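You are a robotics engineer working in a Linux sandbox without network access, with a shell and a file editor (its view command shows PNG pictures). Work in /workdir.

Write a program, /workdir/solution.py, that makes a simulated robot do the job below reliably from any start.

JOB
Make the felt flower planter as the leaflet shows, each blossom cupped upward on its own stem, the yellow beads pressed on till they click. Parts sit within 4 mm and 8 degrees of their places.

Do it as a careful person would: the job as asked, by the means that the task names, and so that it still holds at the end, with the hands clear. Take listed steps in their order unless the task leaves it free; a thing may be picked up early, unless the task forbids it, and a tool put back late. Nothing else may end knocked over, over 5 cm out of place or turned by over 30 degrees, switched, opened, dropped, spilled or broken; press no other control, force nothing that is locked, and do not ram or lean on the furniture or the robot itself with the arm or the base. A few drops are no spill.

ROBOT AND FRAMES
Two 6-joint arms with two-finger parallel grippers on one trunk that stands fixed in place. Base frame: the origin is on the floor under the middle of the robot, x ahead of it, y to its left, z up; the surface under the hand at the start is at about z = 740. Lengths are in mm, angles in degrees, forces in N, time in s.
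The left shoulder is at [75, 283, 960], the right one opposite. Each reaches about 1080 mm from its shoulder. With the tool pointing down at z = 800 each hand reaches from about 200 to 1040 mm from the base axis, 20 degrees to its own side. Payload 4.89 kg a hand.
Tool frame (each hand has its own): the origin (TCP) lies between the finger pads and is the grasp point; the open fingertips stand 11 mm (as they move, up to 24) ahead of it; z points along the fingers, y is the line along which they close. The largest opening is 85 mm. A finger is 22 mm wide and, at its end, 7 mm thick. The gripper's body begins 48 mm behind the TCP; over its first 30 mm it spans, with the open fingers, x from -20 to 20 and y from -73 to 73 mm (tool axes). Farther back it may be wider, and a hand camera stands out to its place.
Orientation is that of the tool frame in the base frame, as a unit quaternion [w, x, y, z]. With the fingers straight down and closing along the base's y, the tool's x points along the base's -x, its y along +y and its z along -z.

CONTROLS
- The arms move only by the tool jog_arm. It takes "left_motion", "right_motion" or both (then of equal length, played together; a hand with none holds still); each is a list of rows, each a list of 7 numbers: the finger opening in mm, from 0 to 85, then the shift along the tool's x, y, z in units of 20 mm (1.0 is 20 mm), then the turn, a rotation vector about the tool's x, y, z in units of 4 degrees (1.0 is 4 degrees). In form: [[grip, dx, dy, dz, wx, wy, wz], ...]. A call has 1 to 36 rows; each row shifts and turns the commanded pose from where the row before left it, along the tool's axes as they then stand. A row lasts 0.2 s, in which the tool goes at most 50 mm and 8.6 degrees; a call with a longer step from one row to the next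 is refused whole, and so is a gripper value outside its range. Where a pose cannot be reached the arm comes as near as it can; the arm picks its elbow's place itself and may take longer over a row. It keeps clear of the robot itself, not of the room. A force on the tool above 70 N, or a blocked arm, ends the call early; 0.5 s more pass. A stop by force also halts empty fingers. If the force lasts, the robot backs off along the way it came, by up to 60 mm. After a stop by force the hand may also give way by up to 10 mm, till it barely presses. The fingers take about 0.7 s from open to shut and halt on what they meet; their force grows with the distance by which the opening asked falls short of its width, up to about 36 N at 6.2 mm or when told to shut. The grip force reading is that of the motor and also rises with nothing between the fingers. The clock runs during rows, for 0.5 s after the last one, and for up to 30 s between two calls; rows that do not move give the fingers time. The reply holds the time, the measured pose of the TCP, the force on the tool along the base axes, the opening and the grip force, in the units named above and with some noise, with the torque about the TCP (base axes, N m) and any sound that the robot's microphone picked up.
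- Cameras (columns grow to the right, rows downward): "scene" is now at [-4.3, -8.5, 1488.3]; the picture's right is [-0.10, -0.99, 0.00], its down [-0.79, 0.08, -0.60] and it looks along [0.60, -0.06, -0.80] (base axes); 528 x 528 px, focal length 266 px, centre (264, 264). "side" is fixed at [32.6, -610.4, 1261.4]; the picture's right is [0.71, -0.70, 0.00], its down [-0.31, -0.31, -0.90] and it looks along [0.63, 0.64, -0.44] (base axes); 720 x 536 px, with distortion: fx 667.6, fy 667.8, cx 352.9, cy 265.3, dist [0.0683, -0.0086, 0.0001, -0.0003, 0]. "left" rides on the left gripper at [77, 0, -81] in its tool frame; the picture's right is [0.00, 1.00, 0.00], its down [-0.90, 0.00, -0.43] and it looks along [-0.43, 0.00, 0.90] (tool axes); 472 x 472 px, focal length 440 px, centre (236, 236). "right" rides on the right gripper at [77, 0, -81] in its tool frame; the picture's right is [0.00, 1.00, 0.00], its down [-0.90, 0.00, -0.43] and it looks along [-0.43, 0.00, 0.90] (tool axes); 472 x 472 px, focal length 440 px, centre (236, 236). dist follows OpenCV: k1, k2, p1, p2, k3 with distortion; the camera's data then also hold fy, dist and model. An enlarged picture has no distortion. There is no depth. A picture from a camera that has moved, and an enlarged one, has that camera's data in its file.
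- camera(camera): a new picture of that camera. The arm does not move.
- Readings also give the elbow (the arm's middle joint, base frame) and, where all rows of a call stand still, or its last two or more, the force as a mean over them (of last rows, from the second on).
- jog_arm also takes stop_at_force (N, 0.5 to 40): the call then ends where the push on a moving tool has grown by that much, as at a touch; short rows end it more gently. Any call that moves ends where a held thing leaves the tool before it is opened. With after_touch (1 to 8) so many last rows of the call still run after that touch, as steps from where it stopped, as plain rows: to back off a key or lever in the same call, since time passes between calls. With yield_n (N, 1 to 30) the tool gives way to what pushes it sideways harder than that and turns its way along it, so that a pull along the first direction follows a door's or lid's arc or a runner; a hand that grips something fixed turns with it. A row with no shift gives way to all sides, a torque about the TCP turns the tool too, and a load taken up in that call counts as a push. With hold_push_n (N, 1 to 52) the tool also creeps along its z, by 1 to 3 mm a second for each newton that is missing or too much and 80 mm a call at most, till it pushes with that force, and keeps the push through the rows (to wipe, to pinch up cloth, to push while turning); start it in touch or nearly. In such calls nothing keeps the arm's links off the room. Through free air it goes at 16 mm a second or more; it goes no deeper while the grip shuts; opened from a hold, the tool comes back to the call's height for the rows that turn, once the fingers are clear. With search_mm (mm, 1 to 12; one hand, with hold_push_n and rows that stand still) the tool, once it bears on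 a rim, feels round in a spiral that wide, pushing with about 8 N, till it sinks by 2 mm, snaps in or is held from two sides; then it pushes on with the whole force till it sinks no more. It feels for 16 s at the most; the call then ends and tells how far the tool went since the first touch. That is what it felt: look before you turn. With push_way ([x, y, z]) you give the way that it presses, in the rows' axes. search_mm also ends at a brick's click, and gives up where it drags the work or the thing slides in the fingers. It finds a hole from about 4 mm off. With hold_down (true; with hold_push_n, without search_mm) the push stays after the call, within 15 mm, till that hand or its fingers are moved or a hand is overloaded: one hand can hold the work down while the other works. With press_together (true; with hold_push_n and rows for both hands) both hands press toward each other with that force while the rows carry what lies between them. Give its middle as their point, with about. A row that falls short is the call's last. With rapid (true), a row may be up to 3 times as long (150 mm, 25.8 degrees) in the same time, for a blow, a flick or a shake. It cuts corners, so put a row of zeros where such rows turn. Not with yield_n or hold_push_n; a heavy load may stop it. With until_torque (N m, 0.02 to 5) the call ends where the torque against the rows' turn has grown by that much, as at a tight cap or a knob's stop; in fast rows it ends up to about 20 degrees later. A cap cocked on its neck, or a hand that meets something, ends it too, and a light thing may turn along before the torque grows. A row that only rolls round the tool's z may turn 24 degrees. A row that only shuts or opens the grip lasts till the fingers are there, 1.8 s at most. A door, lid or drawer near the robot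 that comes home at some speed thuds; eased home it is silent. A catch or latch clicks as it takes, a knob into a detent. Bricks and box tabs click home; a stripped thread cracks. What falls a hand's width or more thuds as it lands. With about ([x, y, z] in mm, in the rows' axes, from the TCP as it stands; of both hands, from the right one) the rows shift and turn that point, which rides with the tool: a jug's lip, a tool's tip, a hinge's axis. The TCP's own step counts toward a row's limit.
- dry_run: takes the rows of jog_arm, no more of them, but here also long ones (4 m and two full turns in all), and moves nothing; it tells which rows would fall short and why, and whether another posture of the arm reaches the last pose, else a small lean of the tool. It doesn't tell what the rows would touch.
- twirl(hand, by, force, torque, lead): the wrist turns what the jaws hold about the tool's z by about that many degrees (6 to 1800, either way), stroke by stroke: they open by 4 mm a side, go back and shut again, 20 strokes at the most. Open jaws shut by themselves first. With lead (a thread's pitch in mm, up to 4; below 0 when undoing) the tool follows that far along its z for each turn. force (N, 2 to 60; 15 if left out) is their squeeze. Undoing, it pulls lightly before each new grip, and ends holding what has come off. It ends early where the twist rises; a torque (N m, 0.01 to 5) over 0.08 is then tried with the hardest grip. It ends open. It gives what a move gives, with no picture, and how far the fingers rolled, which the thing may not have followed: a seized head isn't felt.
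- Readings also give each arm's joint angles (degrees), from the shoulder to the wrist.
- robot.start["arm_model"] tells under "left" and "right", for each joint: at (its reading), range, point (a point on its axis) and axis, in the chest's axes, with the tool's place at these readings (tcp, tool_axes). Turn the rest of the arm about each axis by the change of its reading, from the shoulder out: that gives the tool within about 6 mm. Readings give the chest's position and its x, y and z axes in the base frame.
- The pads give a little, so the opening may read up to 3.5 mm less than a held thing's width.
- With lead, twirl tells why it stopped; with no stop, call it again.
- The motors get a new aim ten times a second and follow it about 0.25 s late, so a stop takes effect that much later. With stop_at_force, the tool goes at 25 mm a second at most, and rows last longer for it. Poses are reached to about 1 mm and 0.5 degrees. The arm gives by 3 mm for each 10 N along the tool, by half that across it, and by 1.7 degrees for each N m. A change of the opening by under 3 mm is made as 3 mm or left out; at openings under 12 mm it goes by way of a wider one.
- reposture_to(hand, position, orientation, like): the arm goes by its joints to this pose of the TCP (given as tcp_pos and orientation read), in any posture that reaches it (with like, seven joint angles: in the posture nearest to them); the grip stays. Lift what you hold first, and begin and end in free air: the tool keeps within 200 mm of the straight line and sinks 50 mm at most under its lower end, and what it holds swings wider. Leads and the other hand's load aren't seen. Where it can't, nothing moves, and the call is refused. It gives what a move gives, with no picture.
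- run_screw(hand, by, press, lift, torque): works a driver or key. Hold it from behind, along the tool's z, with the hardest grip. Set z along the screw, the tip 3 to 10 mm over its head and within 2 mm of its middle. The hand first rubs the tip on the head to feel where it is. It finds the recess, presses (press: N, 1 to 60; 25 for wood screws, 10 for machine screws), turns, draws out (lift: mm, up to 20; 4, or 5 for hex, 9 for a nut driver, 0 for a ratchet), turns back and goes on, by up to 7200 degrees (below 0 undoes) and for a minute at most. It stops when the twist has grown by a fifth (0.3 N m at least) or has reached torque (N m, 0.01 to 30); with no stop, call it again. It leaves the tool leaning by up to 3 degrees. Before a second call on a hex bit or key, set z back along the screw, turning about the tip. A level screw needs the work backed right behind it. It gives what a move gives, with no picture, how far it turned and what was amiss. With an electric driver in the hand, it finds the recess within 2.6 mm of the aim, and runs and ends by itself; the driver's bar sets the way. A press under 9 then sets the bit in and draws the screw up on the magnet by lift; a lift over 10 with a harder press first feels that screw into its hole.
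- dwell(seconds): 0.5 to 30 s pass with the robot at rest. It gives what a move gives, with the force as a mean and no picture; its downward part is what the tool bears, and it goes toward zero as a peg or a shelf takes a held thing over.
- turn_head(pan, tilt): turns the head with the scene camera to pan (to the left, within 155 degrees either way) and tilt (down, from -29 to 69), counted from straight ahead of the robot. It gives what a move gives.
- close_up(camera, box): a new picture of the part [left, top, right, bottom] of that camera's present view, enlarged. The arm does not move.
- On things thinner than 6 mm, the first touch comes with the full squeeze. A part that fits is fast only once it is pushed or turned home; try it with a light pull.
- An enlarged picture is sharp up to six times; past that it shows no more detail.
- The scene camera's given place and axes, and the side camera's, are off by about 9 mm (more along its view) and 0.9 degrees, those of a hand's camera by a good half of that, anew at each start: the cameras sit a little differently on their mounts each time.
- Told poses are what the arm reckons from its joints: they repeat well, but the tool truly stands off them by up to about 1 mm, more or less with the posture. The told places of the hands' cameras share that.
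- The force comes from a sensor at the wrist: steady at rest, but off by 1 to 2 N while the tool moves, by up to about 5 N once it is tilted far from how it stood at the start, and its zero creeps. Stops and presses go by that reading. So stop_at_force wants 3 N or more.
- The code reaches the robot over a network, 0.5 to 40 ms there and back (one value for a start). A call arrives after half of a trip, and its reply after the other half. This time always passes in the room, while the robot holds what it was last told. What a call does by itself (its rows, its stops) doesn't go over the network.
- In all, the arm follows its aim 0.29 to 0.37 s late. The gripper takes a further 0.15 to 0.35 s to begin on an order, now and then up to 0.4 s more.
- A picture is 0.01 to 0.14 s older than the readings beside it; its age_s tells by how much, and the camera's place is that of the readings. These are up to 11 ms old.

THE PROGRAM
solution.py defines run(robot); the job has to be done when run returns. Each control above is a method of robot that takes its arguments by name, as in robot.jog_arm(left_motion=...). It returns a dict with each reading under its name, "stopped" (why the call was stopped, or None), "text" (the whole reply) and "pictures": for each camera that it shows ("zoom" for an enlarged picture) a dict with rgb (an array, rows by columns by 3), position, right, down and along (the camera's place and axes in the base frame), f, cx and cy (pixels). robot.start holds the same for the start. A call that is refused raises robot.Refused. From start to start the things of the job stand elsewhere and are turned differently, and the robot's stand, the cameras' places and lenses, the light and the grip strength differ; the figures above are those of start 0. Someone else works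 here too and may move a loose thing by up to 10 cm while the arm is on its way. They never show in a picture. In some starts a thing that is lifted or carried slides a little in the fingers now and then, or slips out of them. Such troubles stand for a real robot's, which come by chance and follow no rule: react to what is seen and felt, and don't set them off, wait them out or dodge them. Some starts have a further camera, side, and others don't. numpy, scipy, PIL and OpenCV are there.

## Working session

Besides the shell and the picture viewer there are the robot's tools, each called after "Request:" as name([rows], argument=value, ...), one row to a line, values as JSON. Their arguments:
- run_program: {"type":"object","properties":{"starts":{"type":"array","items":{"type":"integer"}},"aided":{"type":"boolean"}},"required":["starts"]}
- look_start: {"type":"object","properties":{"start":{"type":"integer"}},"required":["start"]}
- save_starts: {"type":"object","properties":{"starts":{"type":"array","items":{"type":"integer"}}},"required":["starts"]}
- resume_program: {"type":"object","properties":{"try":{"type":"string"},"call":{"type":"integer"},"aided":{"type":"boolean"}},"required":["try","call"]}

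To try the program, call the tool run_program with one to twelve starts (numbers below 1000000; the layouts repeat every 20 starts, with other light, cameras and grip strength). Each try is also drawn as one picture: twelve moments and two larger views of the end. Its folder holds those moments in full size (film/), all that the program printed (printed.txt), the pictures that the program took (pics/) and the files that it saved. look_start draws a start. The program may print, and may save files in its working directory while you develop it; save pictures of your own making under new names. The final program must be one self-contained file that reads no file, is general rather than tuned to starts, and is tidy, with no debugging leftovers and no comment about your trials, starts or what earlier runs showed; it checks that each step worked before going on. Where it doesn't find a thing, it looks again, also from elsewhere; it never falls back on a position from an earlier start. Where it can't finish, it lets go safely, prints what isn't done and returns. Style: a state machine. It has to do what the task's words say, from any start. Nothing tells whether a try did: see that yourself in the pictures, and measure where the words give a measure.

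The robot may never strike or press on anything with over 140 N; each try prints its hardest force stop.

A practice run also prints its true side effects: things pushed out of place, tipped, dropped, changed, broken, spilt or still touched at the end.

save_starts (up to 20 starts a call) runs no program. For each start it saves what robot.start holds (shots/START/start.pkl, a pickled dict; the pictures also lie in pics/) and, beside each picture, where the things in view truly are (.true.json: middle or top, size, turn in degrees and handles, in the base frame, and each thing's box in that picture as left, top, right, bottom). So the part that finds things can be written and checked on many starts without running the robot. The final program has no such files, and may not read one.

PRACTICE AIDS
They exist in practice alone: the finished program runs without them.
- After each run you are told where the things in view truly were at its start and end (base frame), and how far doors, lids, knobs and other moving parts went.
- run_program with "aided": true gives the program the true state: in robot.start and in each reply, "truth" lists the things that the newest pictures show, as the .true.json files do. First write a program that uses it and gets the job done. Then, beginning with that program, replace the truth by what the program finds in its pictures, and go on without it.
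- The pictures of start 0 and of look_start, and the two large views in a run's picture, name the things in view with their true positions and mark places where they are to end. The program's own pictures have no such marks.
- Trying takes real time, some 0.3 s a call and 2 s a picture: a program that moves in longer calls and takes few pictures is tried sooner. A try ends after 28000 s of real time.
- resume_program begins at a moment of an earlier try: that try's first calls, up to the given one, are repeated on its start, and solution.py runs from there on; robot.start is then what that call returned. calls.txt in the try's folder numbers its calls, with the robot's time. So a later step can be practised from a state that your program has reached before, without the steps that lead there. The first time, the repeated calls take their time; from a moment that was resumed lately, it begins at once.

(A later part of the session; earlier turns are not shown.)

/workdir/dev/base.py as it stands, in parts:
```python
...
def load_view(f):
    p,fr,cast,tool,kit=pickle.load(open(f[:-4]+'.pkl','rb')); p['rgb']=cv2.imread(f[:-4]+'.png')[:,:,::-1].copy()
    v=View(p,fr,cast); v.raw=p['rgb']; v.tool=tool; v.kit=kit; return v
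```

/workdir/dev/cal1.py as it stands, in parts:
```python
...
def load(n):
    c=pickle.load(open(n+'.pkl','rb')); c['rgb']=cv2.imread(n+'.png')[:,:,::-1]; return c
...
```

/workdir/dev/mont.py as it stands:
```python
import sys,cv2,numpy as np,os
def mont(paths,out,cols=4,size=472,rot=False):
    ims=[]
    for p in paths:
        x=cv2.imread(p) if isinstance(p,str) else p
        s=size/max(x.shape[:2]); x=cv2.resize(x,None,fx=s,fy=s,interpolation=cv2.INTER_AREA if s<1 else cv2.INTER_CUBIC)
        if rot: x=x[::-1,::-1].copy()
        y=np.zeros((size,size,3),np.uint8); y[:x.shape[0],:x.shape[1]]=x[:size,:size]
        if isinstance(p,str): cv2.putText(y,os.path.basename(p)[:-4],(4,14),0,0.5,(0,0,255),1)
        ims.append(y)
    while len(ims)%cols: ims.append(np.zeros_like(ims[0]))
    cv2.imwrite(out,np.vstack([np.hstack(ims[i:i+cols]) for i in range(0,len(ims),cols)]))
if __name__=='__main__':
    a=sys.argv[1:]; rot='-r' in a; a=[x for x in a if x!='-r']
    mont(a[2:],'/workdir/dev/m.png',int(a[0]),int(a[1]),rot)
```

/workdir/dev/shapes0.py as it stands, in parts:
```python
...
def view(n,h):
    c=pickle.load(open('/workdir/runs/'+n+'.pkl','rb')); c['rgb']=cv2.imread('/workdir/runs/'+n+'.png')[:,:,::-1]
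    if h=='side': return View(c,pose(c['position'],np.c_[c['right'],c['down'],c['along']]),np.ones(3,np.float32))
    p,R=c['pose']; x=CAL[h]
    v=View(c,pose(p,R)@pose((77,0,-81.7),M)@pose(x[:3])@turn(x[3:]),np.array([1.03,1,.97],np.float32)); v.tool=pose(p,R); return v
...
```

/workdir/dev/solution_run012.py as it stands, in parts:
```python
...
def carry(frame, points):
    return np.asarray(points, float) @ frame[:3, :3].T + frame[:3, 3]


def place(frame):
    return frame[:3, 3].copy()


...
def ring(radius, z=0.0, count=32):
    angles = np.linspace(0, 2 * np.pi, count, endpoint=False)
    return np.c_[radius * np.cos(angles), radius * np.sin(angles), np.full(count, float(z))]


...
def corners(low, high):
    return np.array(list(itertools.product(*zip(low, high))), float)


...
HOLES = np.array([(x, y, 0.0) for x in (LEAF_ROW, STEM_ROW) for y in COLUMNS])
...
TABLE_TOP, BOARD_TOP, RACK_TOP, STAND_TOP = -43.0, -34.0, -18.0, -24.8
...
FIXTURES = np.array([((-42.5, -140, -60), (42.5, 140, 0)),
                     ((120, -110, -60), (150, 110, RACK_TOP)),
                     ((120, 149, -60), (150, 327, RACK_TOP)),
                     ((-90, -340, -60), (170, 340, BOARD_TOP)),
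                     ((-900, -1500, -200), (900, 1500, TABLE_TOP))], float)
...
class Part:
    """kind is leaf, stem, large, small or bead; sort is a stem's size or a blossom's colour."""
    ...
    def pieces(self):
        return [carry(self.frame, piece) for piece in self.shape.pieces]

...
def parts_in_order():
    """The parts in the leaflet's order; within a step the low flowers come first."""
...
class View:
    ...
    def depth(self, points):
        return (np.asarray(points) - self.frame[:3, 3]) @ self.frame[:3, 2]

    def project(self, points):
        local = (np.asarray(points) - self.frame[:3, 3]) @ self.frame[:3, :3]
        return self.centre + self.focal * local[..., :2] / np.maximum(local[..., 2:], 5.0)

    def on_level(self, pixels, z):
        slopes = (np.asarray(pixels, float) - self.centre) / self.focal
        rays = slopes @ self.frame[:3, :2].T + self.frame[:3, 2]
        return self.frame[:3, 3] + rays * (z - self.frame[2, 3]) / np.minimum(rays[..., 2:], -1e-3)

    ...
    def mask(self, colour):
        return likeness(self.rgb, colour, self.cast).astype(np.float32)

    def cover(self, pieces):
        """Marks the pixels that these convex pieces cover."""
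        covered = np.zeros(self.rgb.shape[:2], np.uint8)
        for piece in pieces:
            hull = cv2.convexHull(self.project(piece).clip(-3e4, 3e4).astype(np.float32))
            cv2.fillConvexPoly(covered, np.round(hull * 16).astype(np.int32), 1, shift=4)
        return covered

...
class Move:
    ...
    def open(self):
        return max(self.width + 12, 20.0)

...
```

Request:
run_program(starts=[2,7,13,15], aided=true)

```text
start 2: the program ran to its end; ended at 325 s after 175 calls; force stops 0; side effects: none; picture: runs/013_start2/film.png
truly, at the start (base frame, mm): short stem middle [740.0, 360.0, 802.0], turned -90.0 degrees; felt leaf middle [740.0, 140.0, 786.0], turned -90.0 degrees; large purple blossom middle [570.0, 341.0, 764.0], turned -90.0 degrees; small white blossom middle [640.0, -229.0, 764.0], turned -90.0 degrees; long stem middle [740.0, 312.0, 819.0], turned -90.0 degrees; felt leaf middle [740.0, 80.0, 786.0], turned -90.0 degrees; large pink blossom middle [658.0, 341.0, 764.0], turned -90.0 degrees; small purple blossom middle [565.0, -151.0, 764.0], turned -90.0 degrees; short stem middle [740.0, 216.0, 802.0], turned -90.0 degrees; felt leaf middle [740.0, 20.0, 786.0], turned -90.0 degrees; large blue blossom middle [570.0, 253.0, 764.0], turned -90.0 degrees; small pink blossom middle [640.0, -151.0, 764.0], turned -90.0 degrees; long stem middle [740.0, 264.0, 819.0], turned -90.0 degrees; felt leaf middle [740.0, -40.0, 786.0], turned -90.0 degrees; large white blossom middle [658.0, 253.0, 764.0], turned -90.0 degrees; small blue blossom middle [565.0, -229.0, 764.0], turned -90.0 degrees
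truly, at the end (base frame, mm): short stem middle [681.0, 69.0, 802.0], turned -90.0 degrees; felt leaf middle [740.0, 140.0, 786.0], turned -90.0 degrees; large purple blossom middle [517.0, 118.0, 753.0], turned -76.0 degrees; small white blossom middle [564.0, -59.0, 788.0], turned -90.0 degrees; long stem middle [642.0, 121.0, 787.0], turned -149.0 degrees; felt leaf middle [669.0, 108.0, 754.0], turned -8.0 degrees; large pink blossom middle [658.0, 341.0, 764.0], turned -90.0 degrees; small purple blossom middle [565.0, -151.0, 764.0], turned -90.0 degrees; short stem middle [740.0, 216.0, 802.0], turned -90.0 degrees; felt leaf middle [740.0, 20.0, 786.0], turned -90.0 degrees; large blue blossom middle [516.0, 157.0, 757.0], turned -121.0 degrees; small pink blossom middle [570.0, -57.0, 793.0], turned -83.0 degrees; long stem middle [740.0, 264.0, 819.0], turned -90.0 degrees; felt leaf middle [686.0, -70.0, 754.0], turned -73.0 degrees; large white blossom middle [482.0, 250.0, 745.0], turned -87.0 degrees; small blue blossom middle [608.0, -143.0, 754.0], turned 3.0 degrees
Not done: leaf of flower 1, leaf of flower 2, leaf of flower 3, leaf of flower 4, short stem of flower 1, short stem of flower 3, long stem of flower 2, long stem of flower 4, large purple blossom of flower 1, large blue blossom of flower 3, large pink blossom of flower 2, large white blossom of flower 4, small white blossom of flower 1, small pink blossom of flower 3, small purple blossom of flower 2, small blue blossom of flower 4, bead of flower 1, bead of flower 3, bead of flower 2, bead of flower 4

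start 7: the program ran to its end; ended at 340 s after 176 calls; force stops 0; side effects: none; picture: runs/013_start7/film.png
truly, at the start (base frame, mm): short stem middle [690.0, 310.0, 802.0], turned -90.0 degrees; felt leaf middle [690.0, 90.0, 786.0], turned -90.0 degrees; large purple blossom middle [520.0, 291.0, 764.0], turned -90.0 degrees; small white blossom middle [590.0, -279.0, 764.0], turned -90.0 degrees; long stem middle [690.0, 262.0, 819.0], turned -90.0 degrees; felt leaf middle [690.0, 30.0, 786.0], turned -90.0 degrees; large pink blossom middle [608.0, 291.0, 764.0], turned -90.0 degrees; small purple blossom middle [515.0, -201.0, 764.0], turned -90.0 degrees; short stem middle [690.0, 166.0, 802.0], turned -90.0 degrees; felt leaf middle [690.0, -30.0, 786.0], turned -90.0 degrees; large blue blossom middle [520.0, 203.0, 764.0], turned -90.0 degrees; small pink blossom middle [590.0, -201.0, 764.0], turned -90.0 degrees; long stem middle [690.0, 214.0, 819.0], turned -90.0 degrees; felt leaf middle [690.0, -90.0, 786.0], turned -90.0 degrees; large white blossom middle [608.0, 203.0, 764.0], turned -90.0 degrees; small blue blossom middle [515.0, -279.0, 764.0], turned -90.0 degrees
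truly, at the end (base frame, mm): short stem middle [524.0, 64.0, 836.0], turned -91.0 degrees; felt leaf middle [690.0, 90.0, 786.0], turned -90.0 degrees; large purple blossom middle [627.0, 12.0, 761.0], turned -108.0 degrees; small white blossom middle [504.0, -119.0, 766.0], turned -95.0 degrees; long stem middle [714.0, 10.0, 767.0], turned -96.0 degrees; felt leaf middle [621.0, 77.0, 784.0], turned -89.0 degrees; large pink blossom middle [608.0, 291.0, 764.0], turned -90.0 degrees; small purple blossom middle [515.0, -201.0, 764.0], turned -90.0 degrees; short stem middle [690.0, 166.0, 802.0], turned -90.0 degrees; felt leaf middle [690.0, -30.0, 786.0], turned -90.0 degrees; large blue blossom middle [554.0, 148.0, 773.0], turned -89.0 degrees; small pink blossom middle [588.0, -183.0, 759.0], turned 118.0 degrees; long stem middle [690.0, 214.0, 819.0], turned -90.0 degrees; felt leaf middle [526.0, -43.0, 818.0], turned -90.0 degrees; large white blossom middle [555.0, 67.0, 788.0], turned -90.0 degrees; small blue blossom middle [519.0, -134.0, 788.0], turned -90.0 degrees
Not done: leaf of flower 1, leaf of flower 2, leaf of flower 3, leaf of flower 4, short stem of flower 1, short stem of flower 3, long stem of flower 2, long stem of flower 4, large purple blossom of flower 1, large blue blossom of flower 3, large pink blossom of flower 2, large white blossom of flower 4, small white blossom of flower 1, small pink blossom of flower 3, small purple blossom of flower 2, small blue blossom of flower 4, bead of flower 1, bead of flower 3, bead of flower 2, bead of flower 4

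start 13: the program ran to its end; ended at 342 s after 176 calls; force stops 0; side effects: none; picture: runs/013_start13/film.png
truly, at the start (base frame, mm): short stem middle [740.0, 210.0, 802.0], turned -90.0 degrees; felt leaf middle [740.0, -10.0, 786.0], turned -90.0 degrees; large purple blossom middle [570.0, 191.0, 764.0], turned -90.0 degrees; small white blossom middle [640.0, -379.0, 764.0], turned -90.0 degrees; long stem middle [740.0, 162.0, 819.0], turned -90.0 degrees; felt leaf middle [740.0, -70.0, 786.0], turned -90.0 degrees; large pink blossom middle [658.0, 191.0, 764.0], turned -90.0 degrees; small purple blossom middle [565.0, -301.0, 764.0], turned -90.0 degrees; short stem middle [740.0, 66.0, 802.0], turned -90.0 degrees; felt leaf middle [740.0, -130.0, 786.0], turned -90.0 degrees; large blue blossom middle [570.0, 103.0, 764.0], turned -90.0 degrees; small pink blossom middle [640.0, -301.0, 764.0], turned -90.0 degrees; long stem middle [740.0, 114.0, 819.0], turned -90.0 degrees; felt leaf middle [740.0, -190.0, 786.0], turned -90.0 degrees; large white blossom middle [658.0, 103.0, 764.0], turned -90.0 degrees; small blue blossom middle [565.0, -379.0, 764.0], turned -90.0 degrees
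truly, at the end (base frame, mm): short stem middle [741.0, -85.0, 769.0], turned -89.0 degrees; felt leaf middle [740.0, -10.0, 786.0], turned -90.0 degrees; large purple blossom middle [665.0, -81.0, 767.0], turned -83.0 degrees; small white blossom middle [495.0, -307.0, 745.0], turned -90.0 degrees; long stem middle [749.0, -70.0, 770.0], turned -92.0 degrees; felt leaf middle [674.0, -43.0, 754.0], turned 160.0 degrees; large pink blossom middle [658.0, 191.0, 764.0], turned -90.0 degrees; small purple blossom middle [565.0, -301.0, 764.0], turned -90.0 degrees; short stem middle [740.0, 66.0, 802.0], turned -90.0 degrees; felt leaf middle [740.0, -130.0, 786.0], turned -90.0 degrees; large blue blossom middle [600.0, 75.0, 754.0], turned 91.0 degrees; small pink blossom middle [690.0, -218.0, 754.0], turned -159.0 degrees; long stem middle [740.0, 114.0, 819.0], turned -90.0 degrees; felt leaf middle [674.0, -239.0, 784.0], turned -87.0 degrees; large white blossom middle [583.0, -48.0, 788.0], turned -25.0 degrees; small blue blossom middle [569.0, -195.0, 788.0], turned -87.0 degrees
Not done: leaf of flower 1, leaf of flower 2, leaf of flower 3, leaf of flower 4, short stem of flower 1, short stem of flower 3, long stem of flower 2, long stem of flower 4, large purple blossom of flower 1, large blue blossom of flower 3, large pink blossom of flower 2, large white blossom of flower 4, small white blossom of flower 1, small pink blossom of flower 3, small purple blossom of flower 2, small blue blossom of flower 4, bead of flower 1, bead of flower 3, bead of flower 2, bead of flower 4

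start 15: the program ran to its end; ended at 357 s after 186 calls; force stops 0; side effects: none; picture: runs/013_start15/film.png
truly, at the start (base frame, mm): short stem middle [790.0, 310.0, 802.0], turned -90.0 degrees; felt leaf middle [790.0, 90.0, 786.0], turned -90.0 degrees; large purple blossom middle [620.0, 291.0, 764.0], turned -90.0 degrees; small white blossom middle [690.0, -279.0, 764.0], turned -90.0 degrees; long stem middle [790.0, 262.0, 819.0], turned -90.0 degrees; felt leaf middle [790.0, 30.0, 786.0], turned -90.0 degrees; large pink blossom middle [708.0, 292.0, 764.0], turned -90.0 degrees; small purple blossom middle [615.0, -201.0, 764.0], turned -90.0 degrees; short stem middle [790.0, 166.0, 802.0], turned -90.0 degrees; felt leaf middle [790.0, -30.0, 786.0], turned -90.0 degrees; large blue blossom middle [620.0, 203.0, 764.0], turned -90.0 degrees; small pink blossom middle [690.0, -201.0, 764.0], turned -90.0 degrees; long stem middle [790.0, 214.0, 819.0], turned -90.0 degrees; felt leaf middle [790.0, -90.0, 786.0], turned -90.0 degrees; large white blossom middle [708.0, 204.0, 764.0], turned -90.0 degrees; small blue blossom middle [615.0, -279.0, 764.0], turned -90.0 degrees
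truly, at the end (base frame, mm): short stem middle [716.0, -31.0, 778.0], turned -43.0 degrees; felt leaf middle [790.0, 90.0, 786.0], turned -90.0 degrees; large purple blossom middle [584.0, 48.0, 756.0], turned -120.0 degrees; small white blossom middle [553.0, -135.0, 748.0], turned -118.0 degrees; long stem middle [701.0, 88.0, 819.0], turned -91.0 degrees; felt leaf middle [666.0, 113.0, 818.0], turned -88.0 degrees; large pink blossom middle [708.0, 292.0, 764.0], turned -90.0 degrees; small purple blossom middle [615.0, -201.0, 764.0], turned -90.0 degrees; short stem middle [790.0, 166.0, 802.0], turned -90.0 degrees; felt leaf middle [790.0, -30.0, 786.0], turned -90.0 degrees; large blue blossom middle [591.0, 52.0, 767.0], turned -112.0 degrees; small pink blossom middle [707.0, -130.0, 762.0], turned -70.0 degrees; long stem middle [790.0, 214.0, 819.0], turned -90.0 degrees; felt leaf middle [730.0, -148.0, 784.0], turned -87.0 degrees; large white blossom middle [570.0, 89.0, 753.0], turned -74.0 degrees; small blue blossom middle [619.0, -7.0, 788.0], turned -90.0 degrees
kit: the left camera does not see the holes well
Not done: leaf of flower 1, leaf of flower 2, leaf of flower 3, leaf of flower 4, short stem of flower 1, short stem of flower 3, long stem of flower 2, long stem of flower 4, large purple blossom of flower 1, large blue blossom of flower 3, large pink blossom of flower 2, large white blossom of flower 4, small white blossom of flower 1, small pink blossom of flower 3, small purple blossom of flower 2, small blue blossom of flower 4, bead of flower 1, bead of flower 3, bead of flower 2, bead of flower 4
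```

```bash
cd /workdir && for s in 2 7 13 15; do echo $s; grep "'name'" runs/013_start$s/log.txt | python3 -c "
import sys,ast
for l in sys.stdin:
    t=ast.literal_eval(l[l.index('{'):])
    if t['tilt'] or t['yaw']!=-90: print('  ',t['name'],t['centre'],t['size'],t['yaw'],t['tilt'],t['foot_top_z'])
"; done; python3 dev/mont.py -r 8 190 runs/013_start{2,7,13,15}/d0?_0.png
```

```text
2
   large purple blossom [517.0, 118.0, 753.0] [54.0, 55.0, 10.0] -76.0 166 [740.0, 766.0]
   long stem [642.0, 121.0, 787.0] [16.0, 16.0, 140.0] -149.0 90 [778.0, 796.0]
   felt leaf [669.0, 108.0, 754.0] [25.0, 12.0, 71.0] -8.0 95 [744.0, 765.0]
   large blue blossom [516.0, 157.0, 757.0] [54.0, 55.0, 10.0] -121.0 169 [747.0, 767.0]
   small pink blossom [570.0, -57.0, 793.0] [37.0, 37.0, 10.0] -83.0 17 [782.0, 804.0]
   felt leaf [686.0, -70.0, 754.0] [25.0, 12.0, 71.0] -73.0 95 [744.0, 765.0]
   large white blossom [482.0, 250.0, 745.0] [54.0, 55.0, 10.0] -87.0 0 [740.0, 750.0]
   small blue blossom [608.0, -143.0, 754.0] [37.0, 37.0, 10.0] 3.0 0 [749.0, 759.0]
7
   short stem [524.0, 64.0, 836.0] [16.0, 16.0, 105.0] -91.0 0 [783.0, 888.0]
   large purple blossom [627.0, 12.0, 761.0] [54.0, 55.0, 10.0] -108.0 162 [744.0, 777.0]
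   small white blossom [504.0, -119.0, 766.0] [37.0, 37.0, 10.0] -95.0 66 [743.0, 788.0]
   long stem [714.0, 10.0, 767.0] [16.0, 16.0, 140.0] -96.0 106 [739.0, 794.0]
   felt leaf [621.0, 77.0, 784.0] [25.0, 12.0, 71.0] -89.0 0 [749.0, 820.0]
   large blue blossom [554.0, 148.0, 773.0] [54.0, 55.0, 10.0] -89.0 64 [746.0, 800.0]
   small pink blossom [588.0, -183.0, 759.0] [37.0, 37.0, 10.0] 118.0 157 [745.0, 774.0]
13
   short stem [741.0, -85.0, 769.0] [16.0, 16.0, 105.0] -89.0 90 [760.0, 778.0]
   large purple blossom [665.0, -81.0, 767.0] [54.0, 55.0, 10.0] -83.0 42 [741.0, 792.0]
   long stem [749.0, -70.0, 770.0] [16.0, 16.0, 140.0] -92.0 102 [747.0, 794.0]
   felt leaf [674.0, -43.0, 754.0] [25.0, 12.0, 71.0] 160.0 95 [743.0, 765.0]
   large blue blossom [600.0, 75.0, 754.0] [54.0, 55.0, 10.0] 91.0 180 [749.0, 758.0]
   small pink blossom [690.0, -218.0, 754.0] [37.0, 37.0, 10.0] -159.0 180 [749.0, 759.0]
   felt leaf [674.0, -239.0, 784.0] [25.0, 12.0, 71.0] -87.0 0 [749.0, 820.0]
   large white blossom [583.0, -48.0, 788.0] [54.0, 55.0, 10.0] -25.0 180 [783.0, 792.0]
   small blue blossom [569.0, -195.0, 788.0] [37.0, 37.0, 10.0] -87.0 0 [783.0, 793.0]
15
   short stem [716.0, -31.0, 778.0] [16.0, 16.0, 105.0] -43.0 61 [743.0, 812.0]
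   large purple blossom [584.0, 48.0, 756.0] [54.0, 55.0, 10.0] -120.0 16 [741.0, 771.0]
   small white blossom [553.0, -135.0, 748.0] [37.0, 37.0, 10.0] -118.0 25 [734.0, 763.0]
   long stem [701.0, 88.0, 819.0] [16.0, 16.0, 140.0] -91.0 0 [749.0, 889.0]
   felt leaf [666.0, 113.0, 818.0] [25.0, 12.0, 71.0] -88.0 0 [783.0, 854.0]
   large blue blossom [591.0, 52.0, 767.0] [54.0, 55.0, 10.0] -112.0 36 [740.0, 793.0]
   small pink blossom [707.0, -130.0, 762.0] [37.0, 37.0, 10.0] -70.0 60 [738.0, 787.0]
   felt leaf [730.0, -148.0, 784.0] [25.0, 12.0, 71.0] -87.0 0 [749.0, 820.0]
   large white blossom [570.0, 89.0, 753.0] [54.0, 55.0, 10.0] -74.0 166 [740.0, 766.0]
```

View /workdir/dev/m.png

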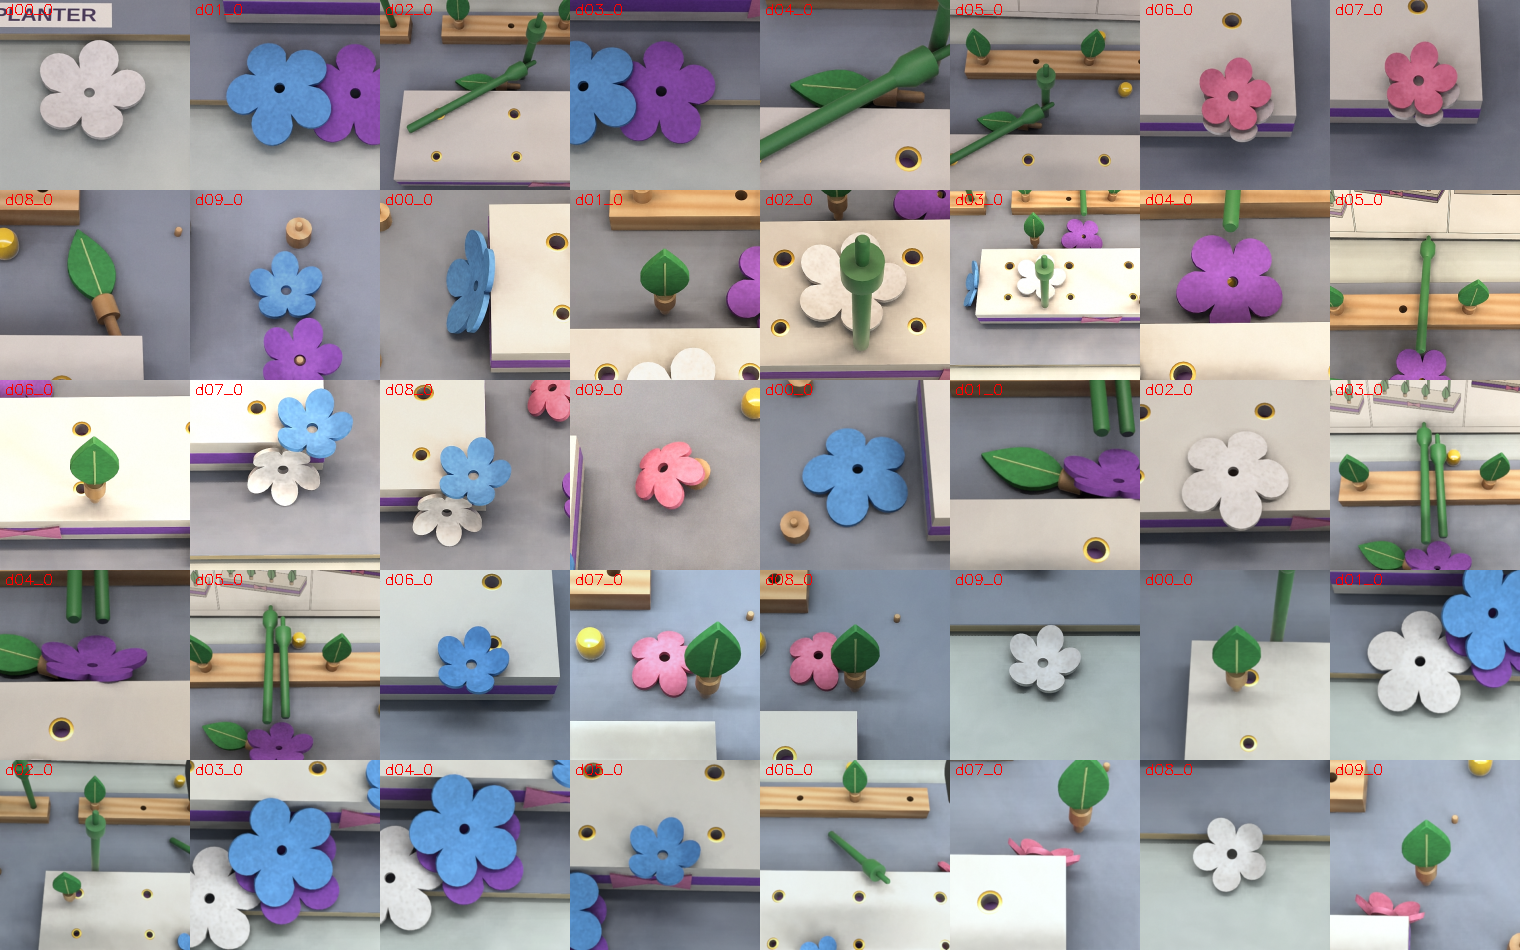

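```bash
cd /workdir/dev && cat > drops.py <<'E'
from base import *
import ast
def cases(s, run='013'):
    d=f'/workdir/runs/{run}_start{s}'
    for n in range(12):
        fs=sorted(glob.glob(f'{d}/d{n:02d}_?.png'))
        if not fs: continue
        views=[load_view(f) for f in fs]
        for v,f in zip(views,fs): v.x=pickle.load(open(f[:-4]+'.x','rb'))
        t=views[0].x['truth']; w=t['name'].split()
        kind,sort=('leaf','') if w[1]=='leaf' else ('stem',w[0]) if w[1]=='stem' else (w[0],w[1])
        P=parts_in_order()
        for i,fr in views[0].x['known']: P[i].frame=fr; P[i].rests='holder'
        yield n,Part(kind,sort,0),t,views,[p for p in P if p.frame is not None]
E
cat > s8.py <<'E'
from drops import *
from mont import mont
def fixture_edges(view, kit, width):
    drawn=np.zeros(view.rgb.shape[:2],np.uint8)
    for low,high in FIXTURES[:-1]:
        low=(*low[:2],TABLE_TOP if high[2]==BOARD_TOP else BOARD_TOP)
        c=view.project(carry(kit,corners(low,high)))
        for a,b in itertools.combinations(range(8),2):
            if bin(a^b).count('1')==1: cv2.line(drawn,tuple(c[a].astype(int).tolist()),tuple(c[b].astype(int).tolist()),1,width)
    return drawn
def white(view,kit,known):
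    scale=view.focal/view.depth(place(kit)+np.r_[view.on_level(view.centre,kit[2,3])[:2]-kit[:2,3],0])
    g=cv2.GaussianBlur(np.sqrt(view.rgb.mean(2)+10),(0,0),max(0.35*scale,0.6))
    s=np.hypot(*np.gradient(g))*scale
    s2=s-cv2.blur(s,(int(6*scale)|1,)*2)
    e=s2>max(0.03,3*np.median(s))
    cov=cv2.dilate(view.cover(known+[carry(kit,ring(6)+h) for h in HOLES]),np.ones((int(3*scale),)*2,np.uint8))
    e&=(cov==0)&(fixture_edges(view,kit,int(4*scale))==0)
    k=cv2.getStructuringElement(cv2.MORPH_ELLIPSE,(int(22*scale)|1,)*2)
    c=cv2.morphologyEx(e.astype(np.uint8),cv2.MORPH_CLOSE,k)
    return e,c*(view.mask('white')>0.3)*(cov==0)
ims=[]
for s in (2,7,13,15):
    for n,part,t,views,known in cases(s):
        if part.sort!='white': continue
        for v in views[:2]:
            e,m=white(v,v.kit,[p for q in known for p in q.pieces()]+v.x['hiders'])
            im=v.raw[:,:,::-1].copy(); im[m>0]=im[m>0]*(0.6,1,0.6); im[e]=(0,0,255)
            ims+= [np.ascontiguousarray(v.raw[:,:,::-1]),im]
mont(ims,'m.png',8,190,True)
E
python3 s8.py
```

```text
(no output)
```

View /workdir/dev/m.png

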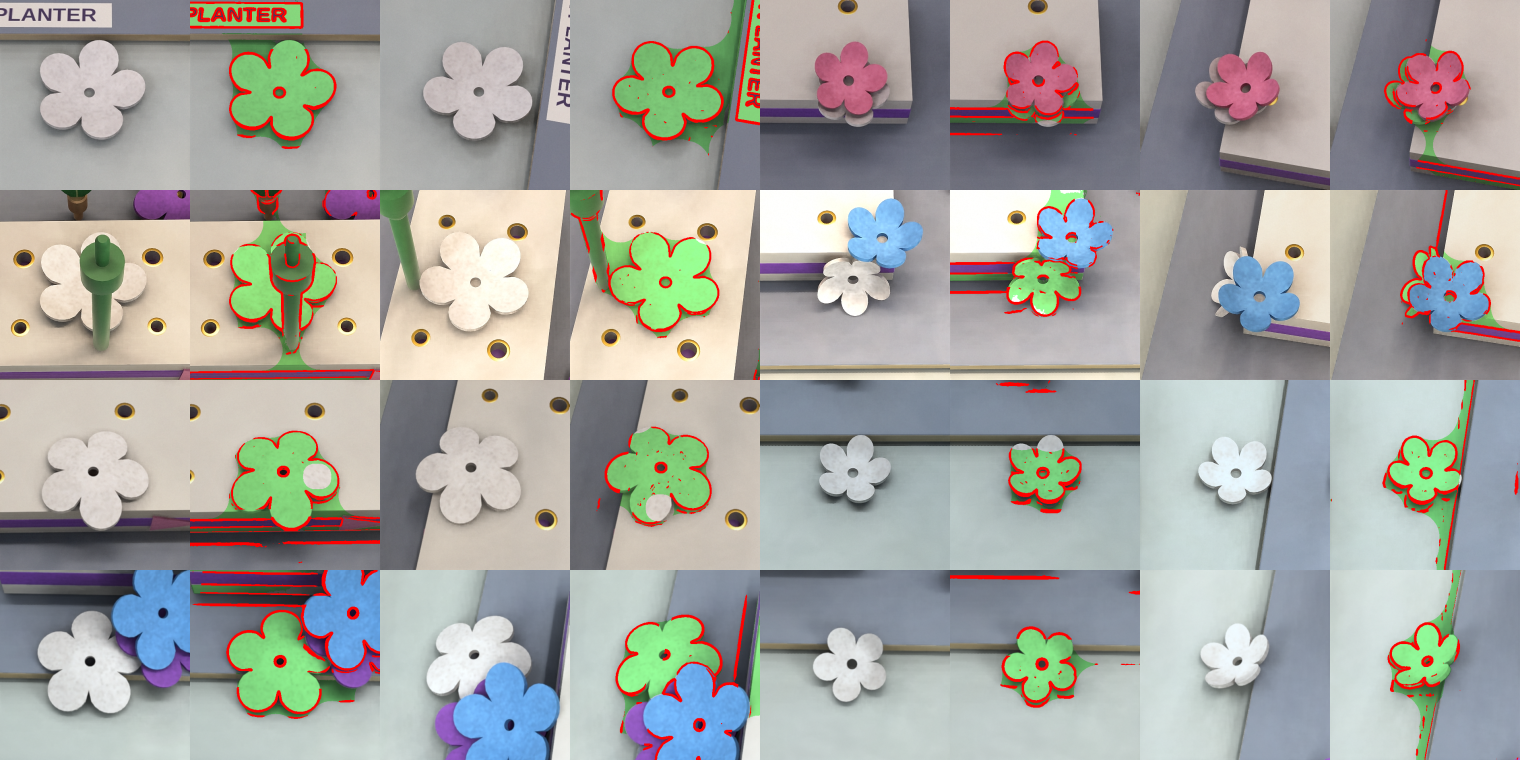

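```bash
cd /workdir/dev && cat > s9.py <<'E'
from drops import *
from mont import mont
def disc(size):
    return cv2.getStructuringElement(cv2.MORPH_ELLIPSE, (int(size) | 1,) * 2)

def within_curves(view, scale, known):
    grey = cv2.GaussianBlur(np.sqrt(view.rgb.mean(2) + 10), (0, 0), max(0.35 * scale, 0.6))
    down, right = np.gradient(grey)
    slope = np.hypot(down, right) * scale
    edges = (slope - cv2.blur(slope, (int(6 * scale),) * 2) > max(0.025, 2.5 * np.median(slope))) & ~known
    doubled = 2 * np.arctan2(down, right)
    total, cos, sin = (cv2.GaussianBlur(np.float32(edges * k), (0, 0), 6 * scale) for k in (1, np.cos(doubled), np.sin(doubled)))
    curved = np.uint8(edges & (np.hypot(cos, sin) < 0.8 * total))
    return curved, cv2.morphologyEx(cv2.morphologyEx(curved, cv2.MORPH_CLOSE, disc(24 * scale)), cv2.MORPH_OPEN, disc(6 * scale)) > 0
def white(view,kit,known):
    scale=view.focal/view.depth(view.on_level(view.centre,kit[2,3]-20))
    cov=cv2.dilate(view.cover(known+[carry(kit,ring(6)+h) for h in HOLES]),disc(4*scale))>0
    e,m=within_curves(view,scale,cov)
    return e>0,m*(view.mask('white')>0.3)
ims=[]
for s in (2,7,13,15):
    for n,part,t,views,known in cases(s):
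        if part.sort!='white': continue
        for v in views[:2]:
            e,m=white(v,v.kit,[p for q in known for p in q.pieces()]+v.x['hiders'])
            im=v.raw[:,:,::-1].copy(); im[m>0]=im[m>0]*(0.6,1,0.6); im[e]=(0,0,255)
            ims+= [im]
mont(ims,'m1.png',8,190,True)
ims=[]
for s in (2,7,13,15):
  for k in (0,1):
    f=f'/workdir/runs/013_start{s}/s{k}.png'; v=load_view(f); x=pickle.load(open(f[:-4]+'.x','rb')); P=parts_in_order()
    for i,fr in x['known']: P[i].frame=fr
    e,m=white(v,v.kit,[p for q in P if q.frame is not None for p in q.pieces()]+x['hiders'])
    im=v.raw[:,:,::-1].copy(); im[m>0]=im[m>0]*(0.6,1,0.6); im[e]=(0,0,255); ims.append(im)
mont(ims,'m2.png',4,380,True)
cv2.imwrite('m.png',np.vstack([cv2.imread('m1.png'),cv2.imread('m2.png')]))
E
python3 s9.py
```

```text
(no output)
```

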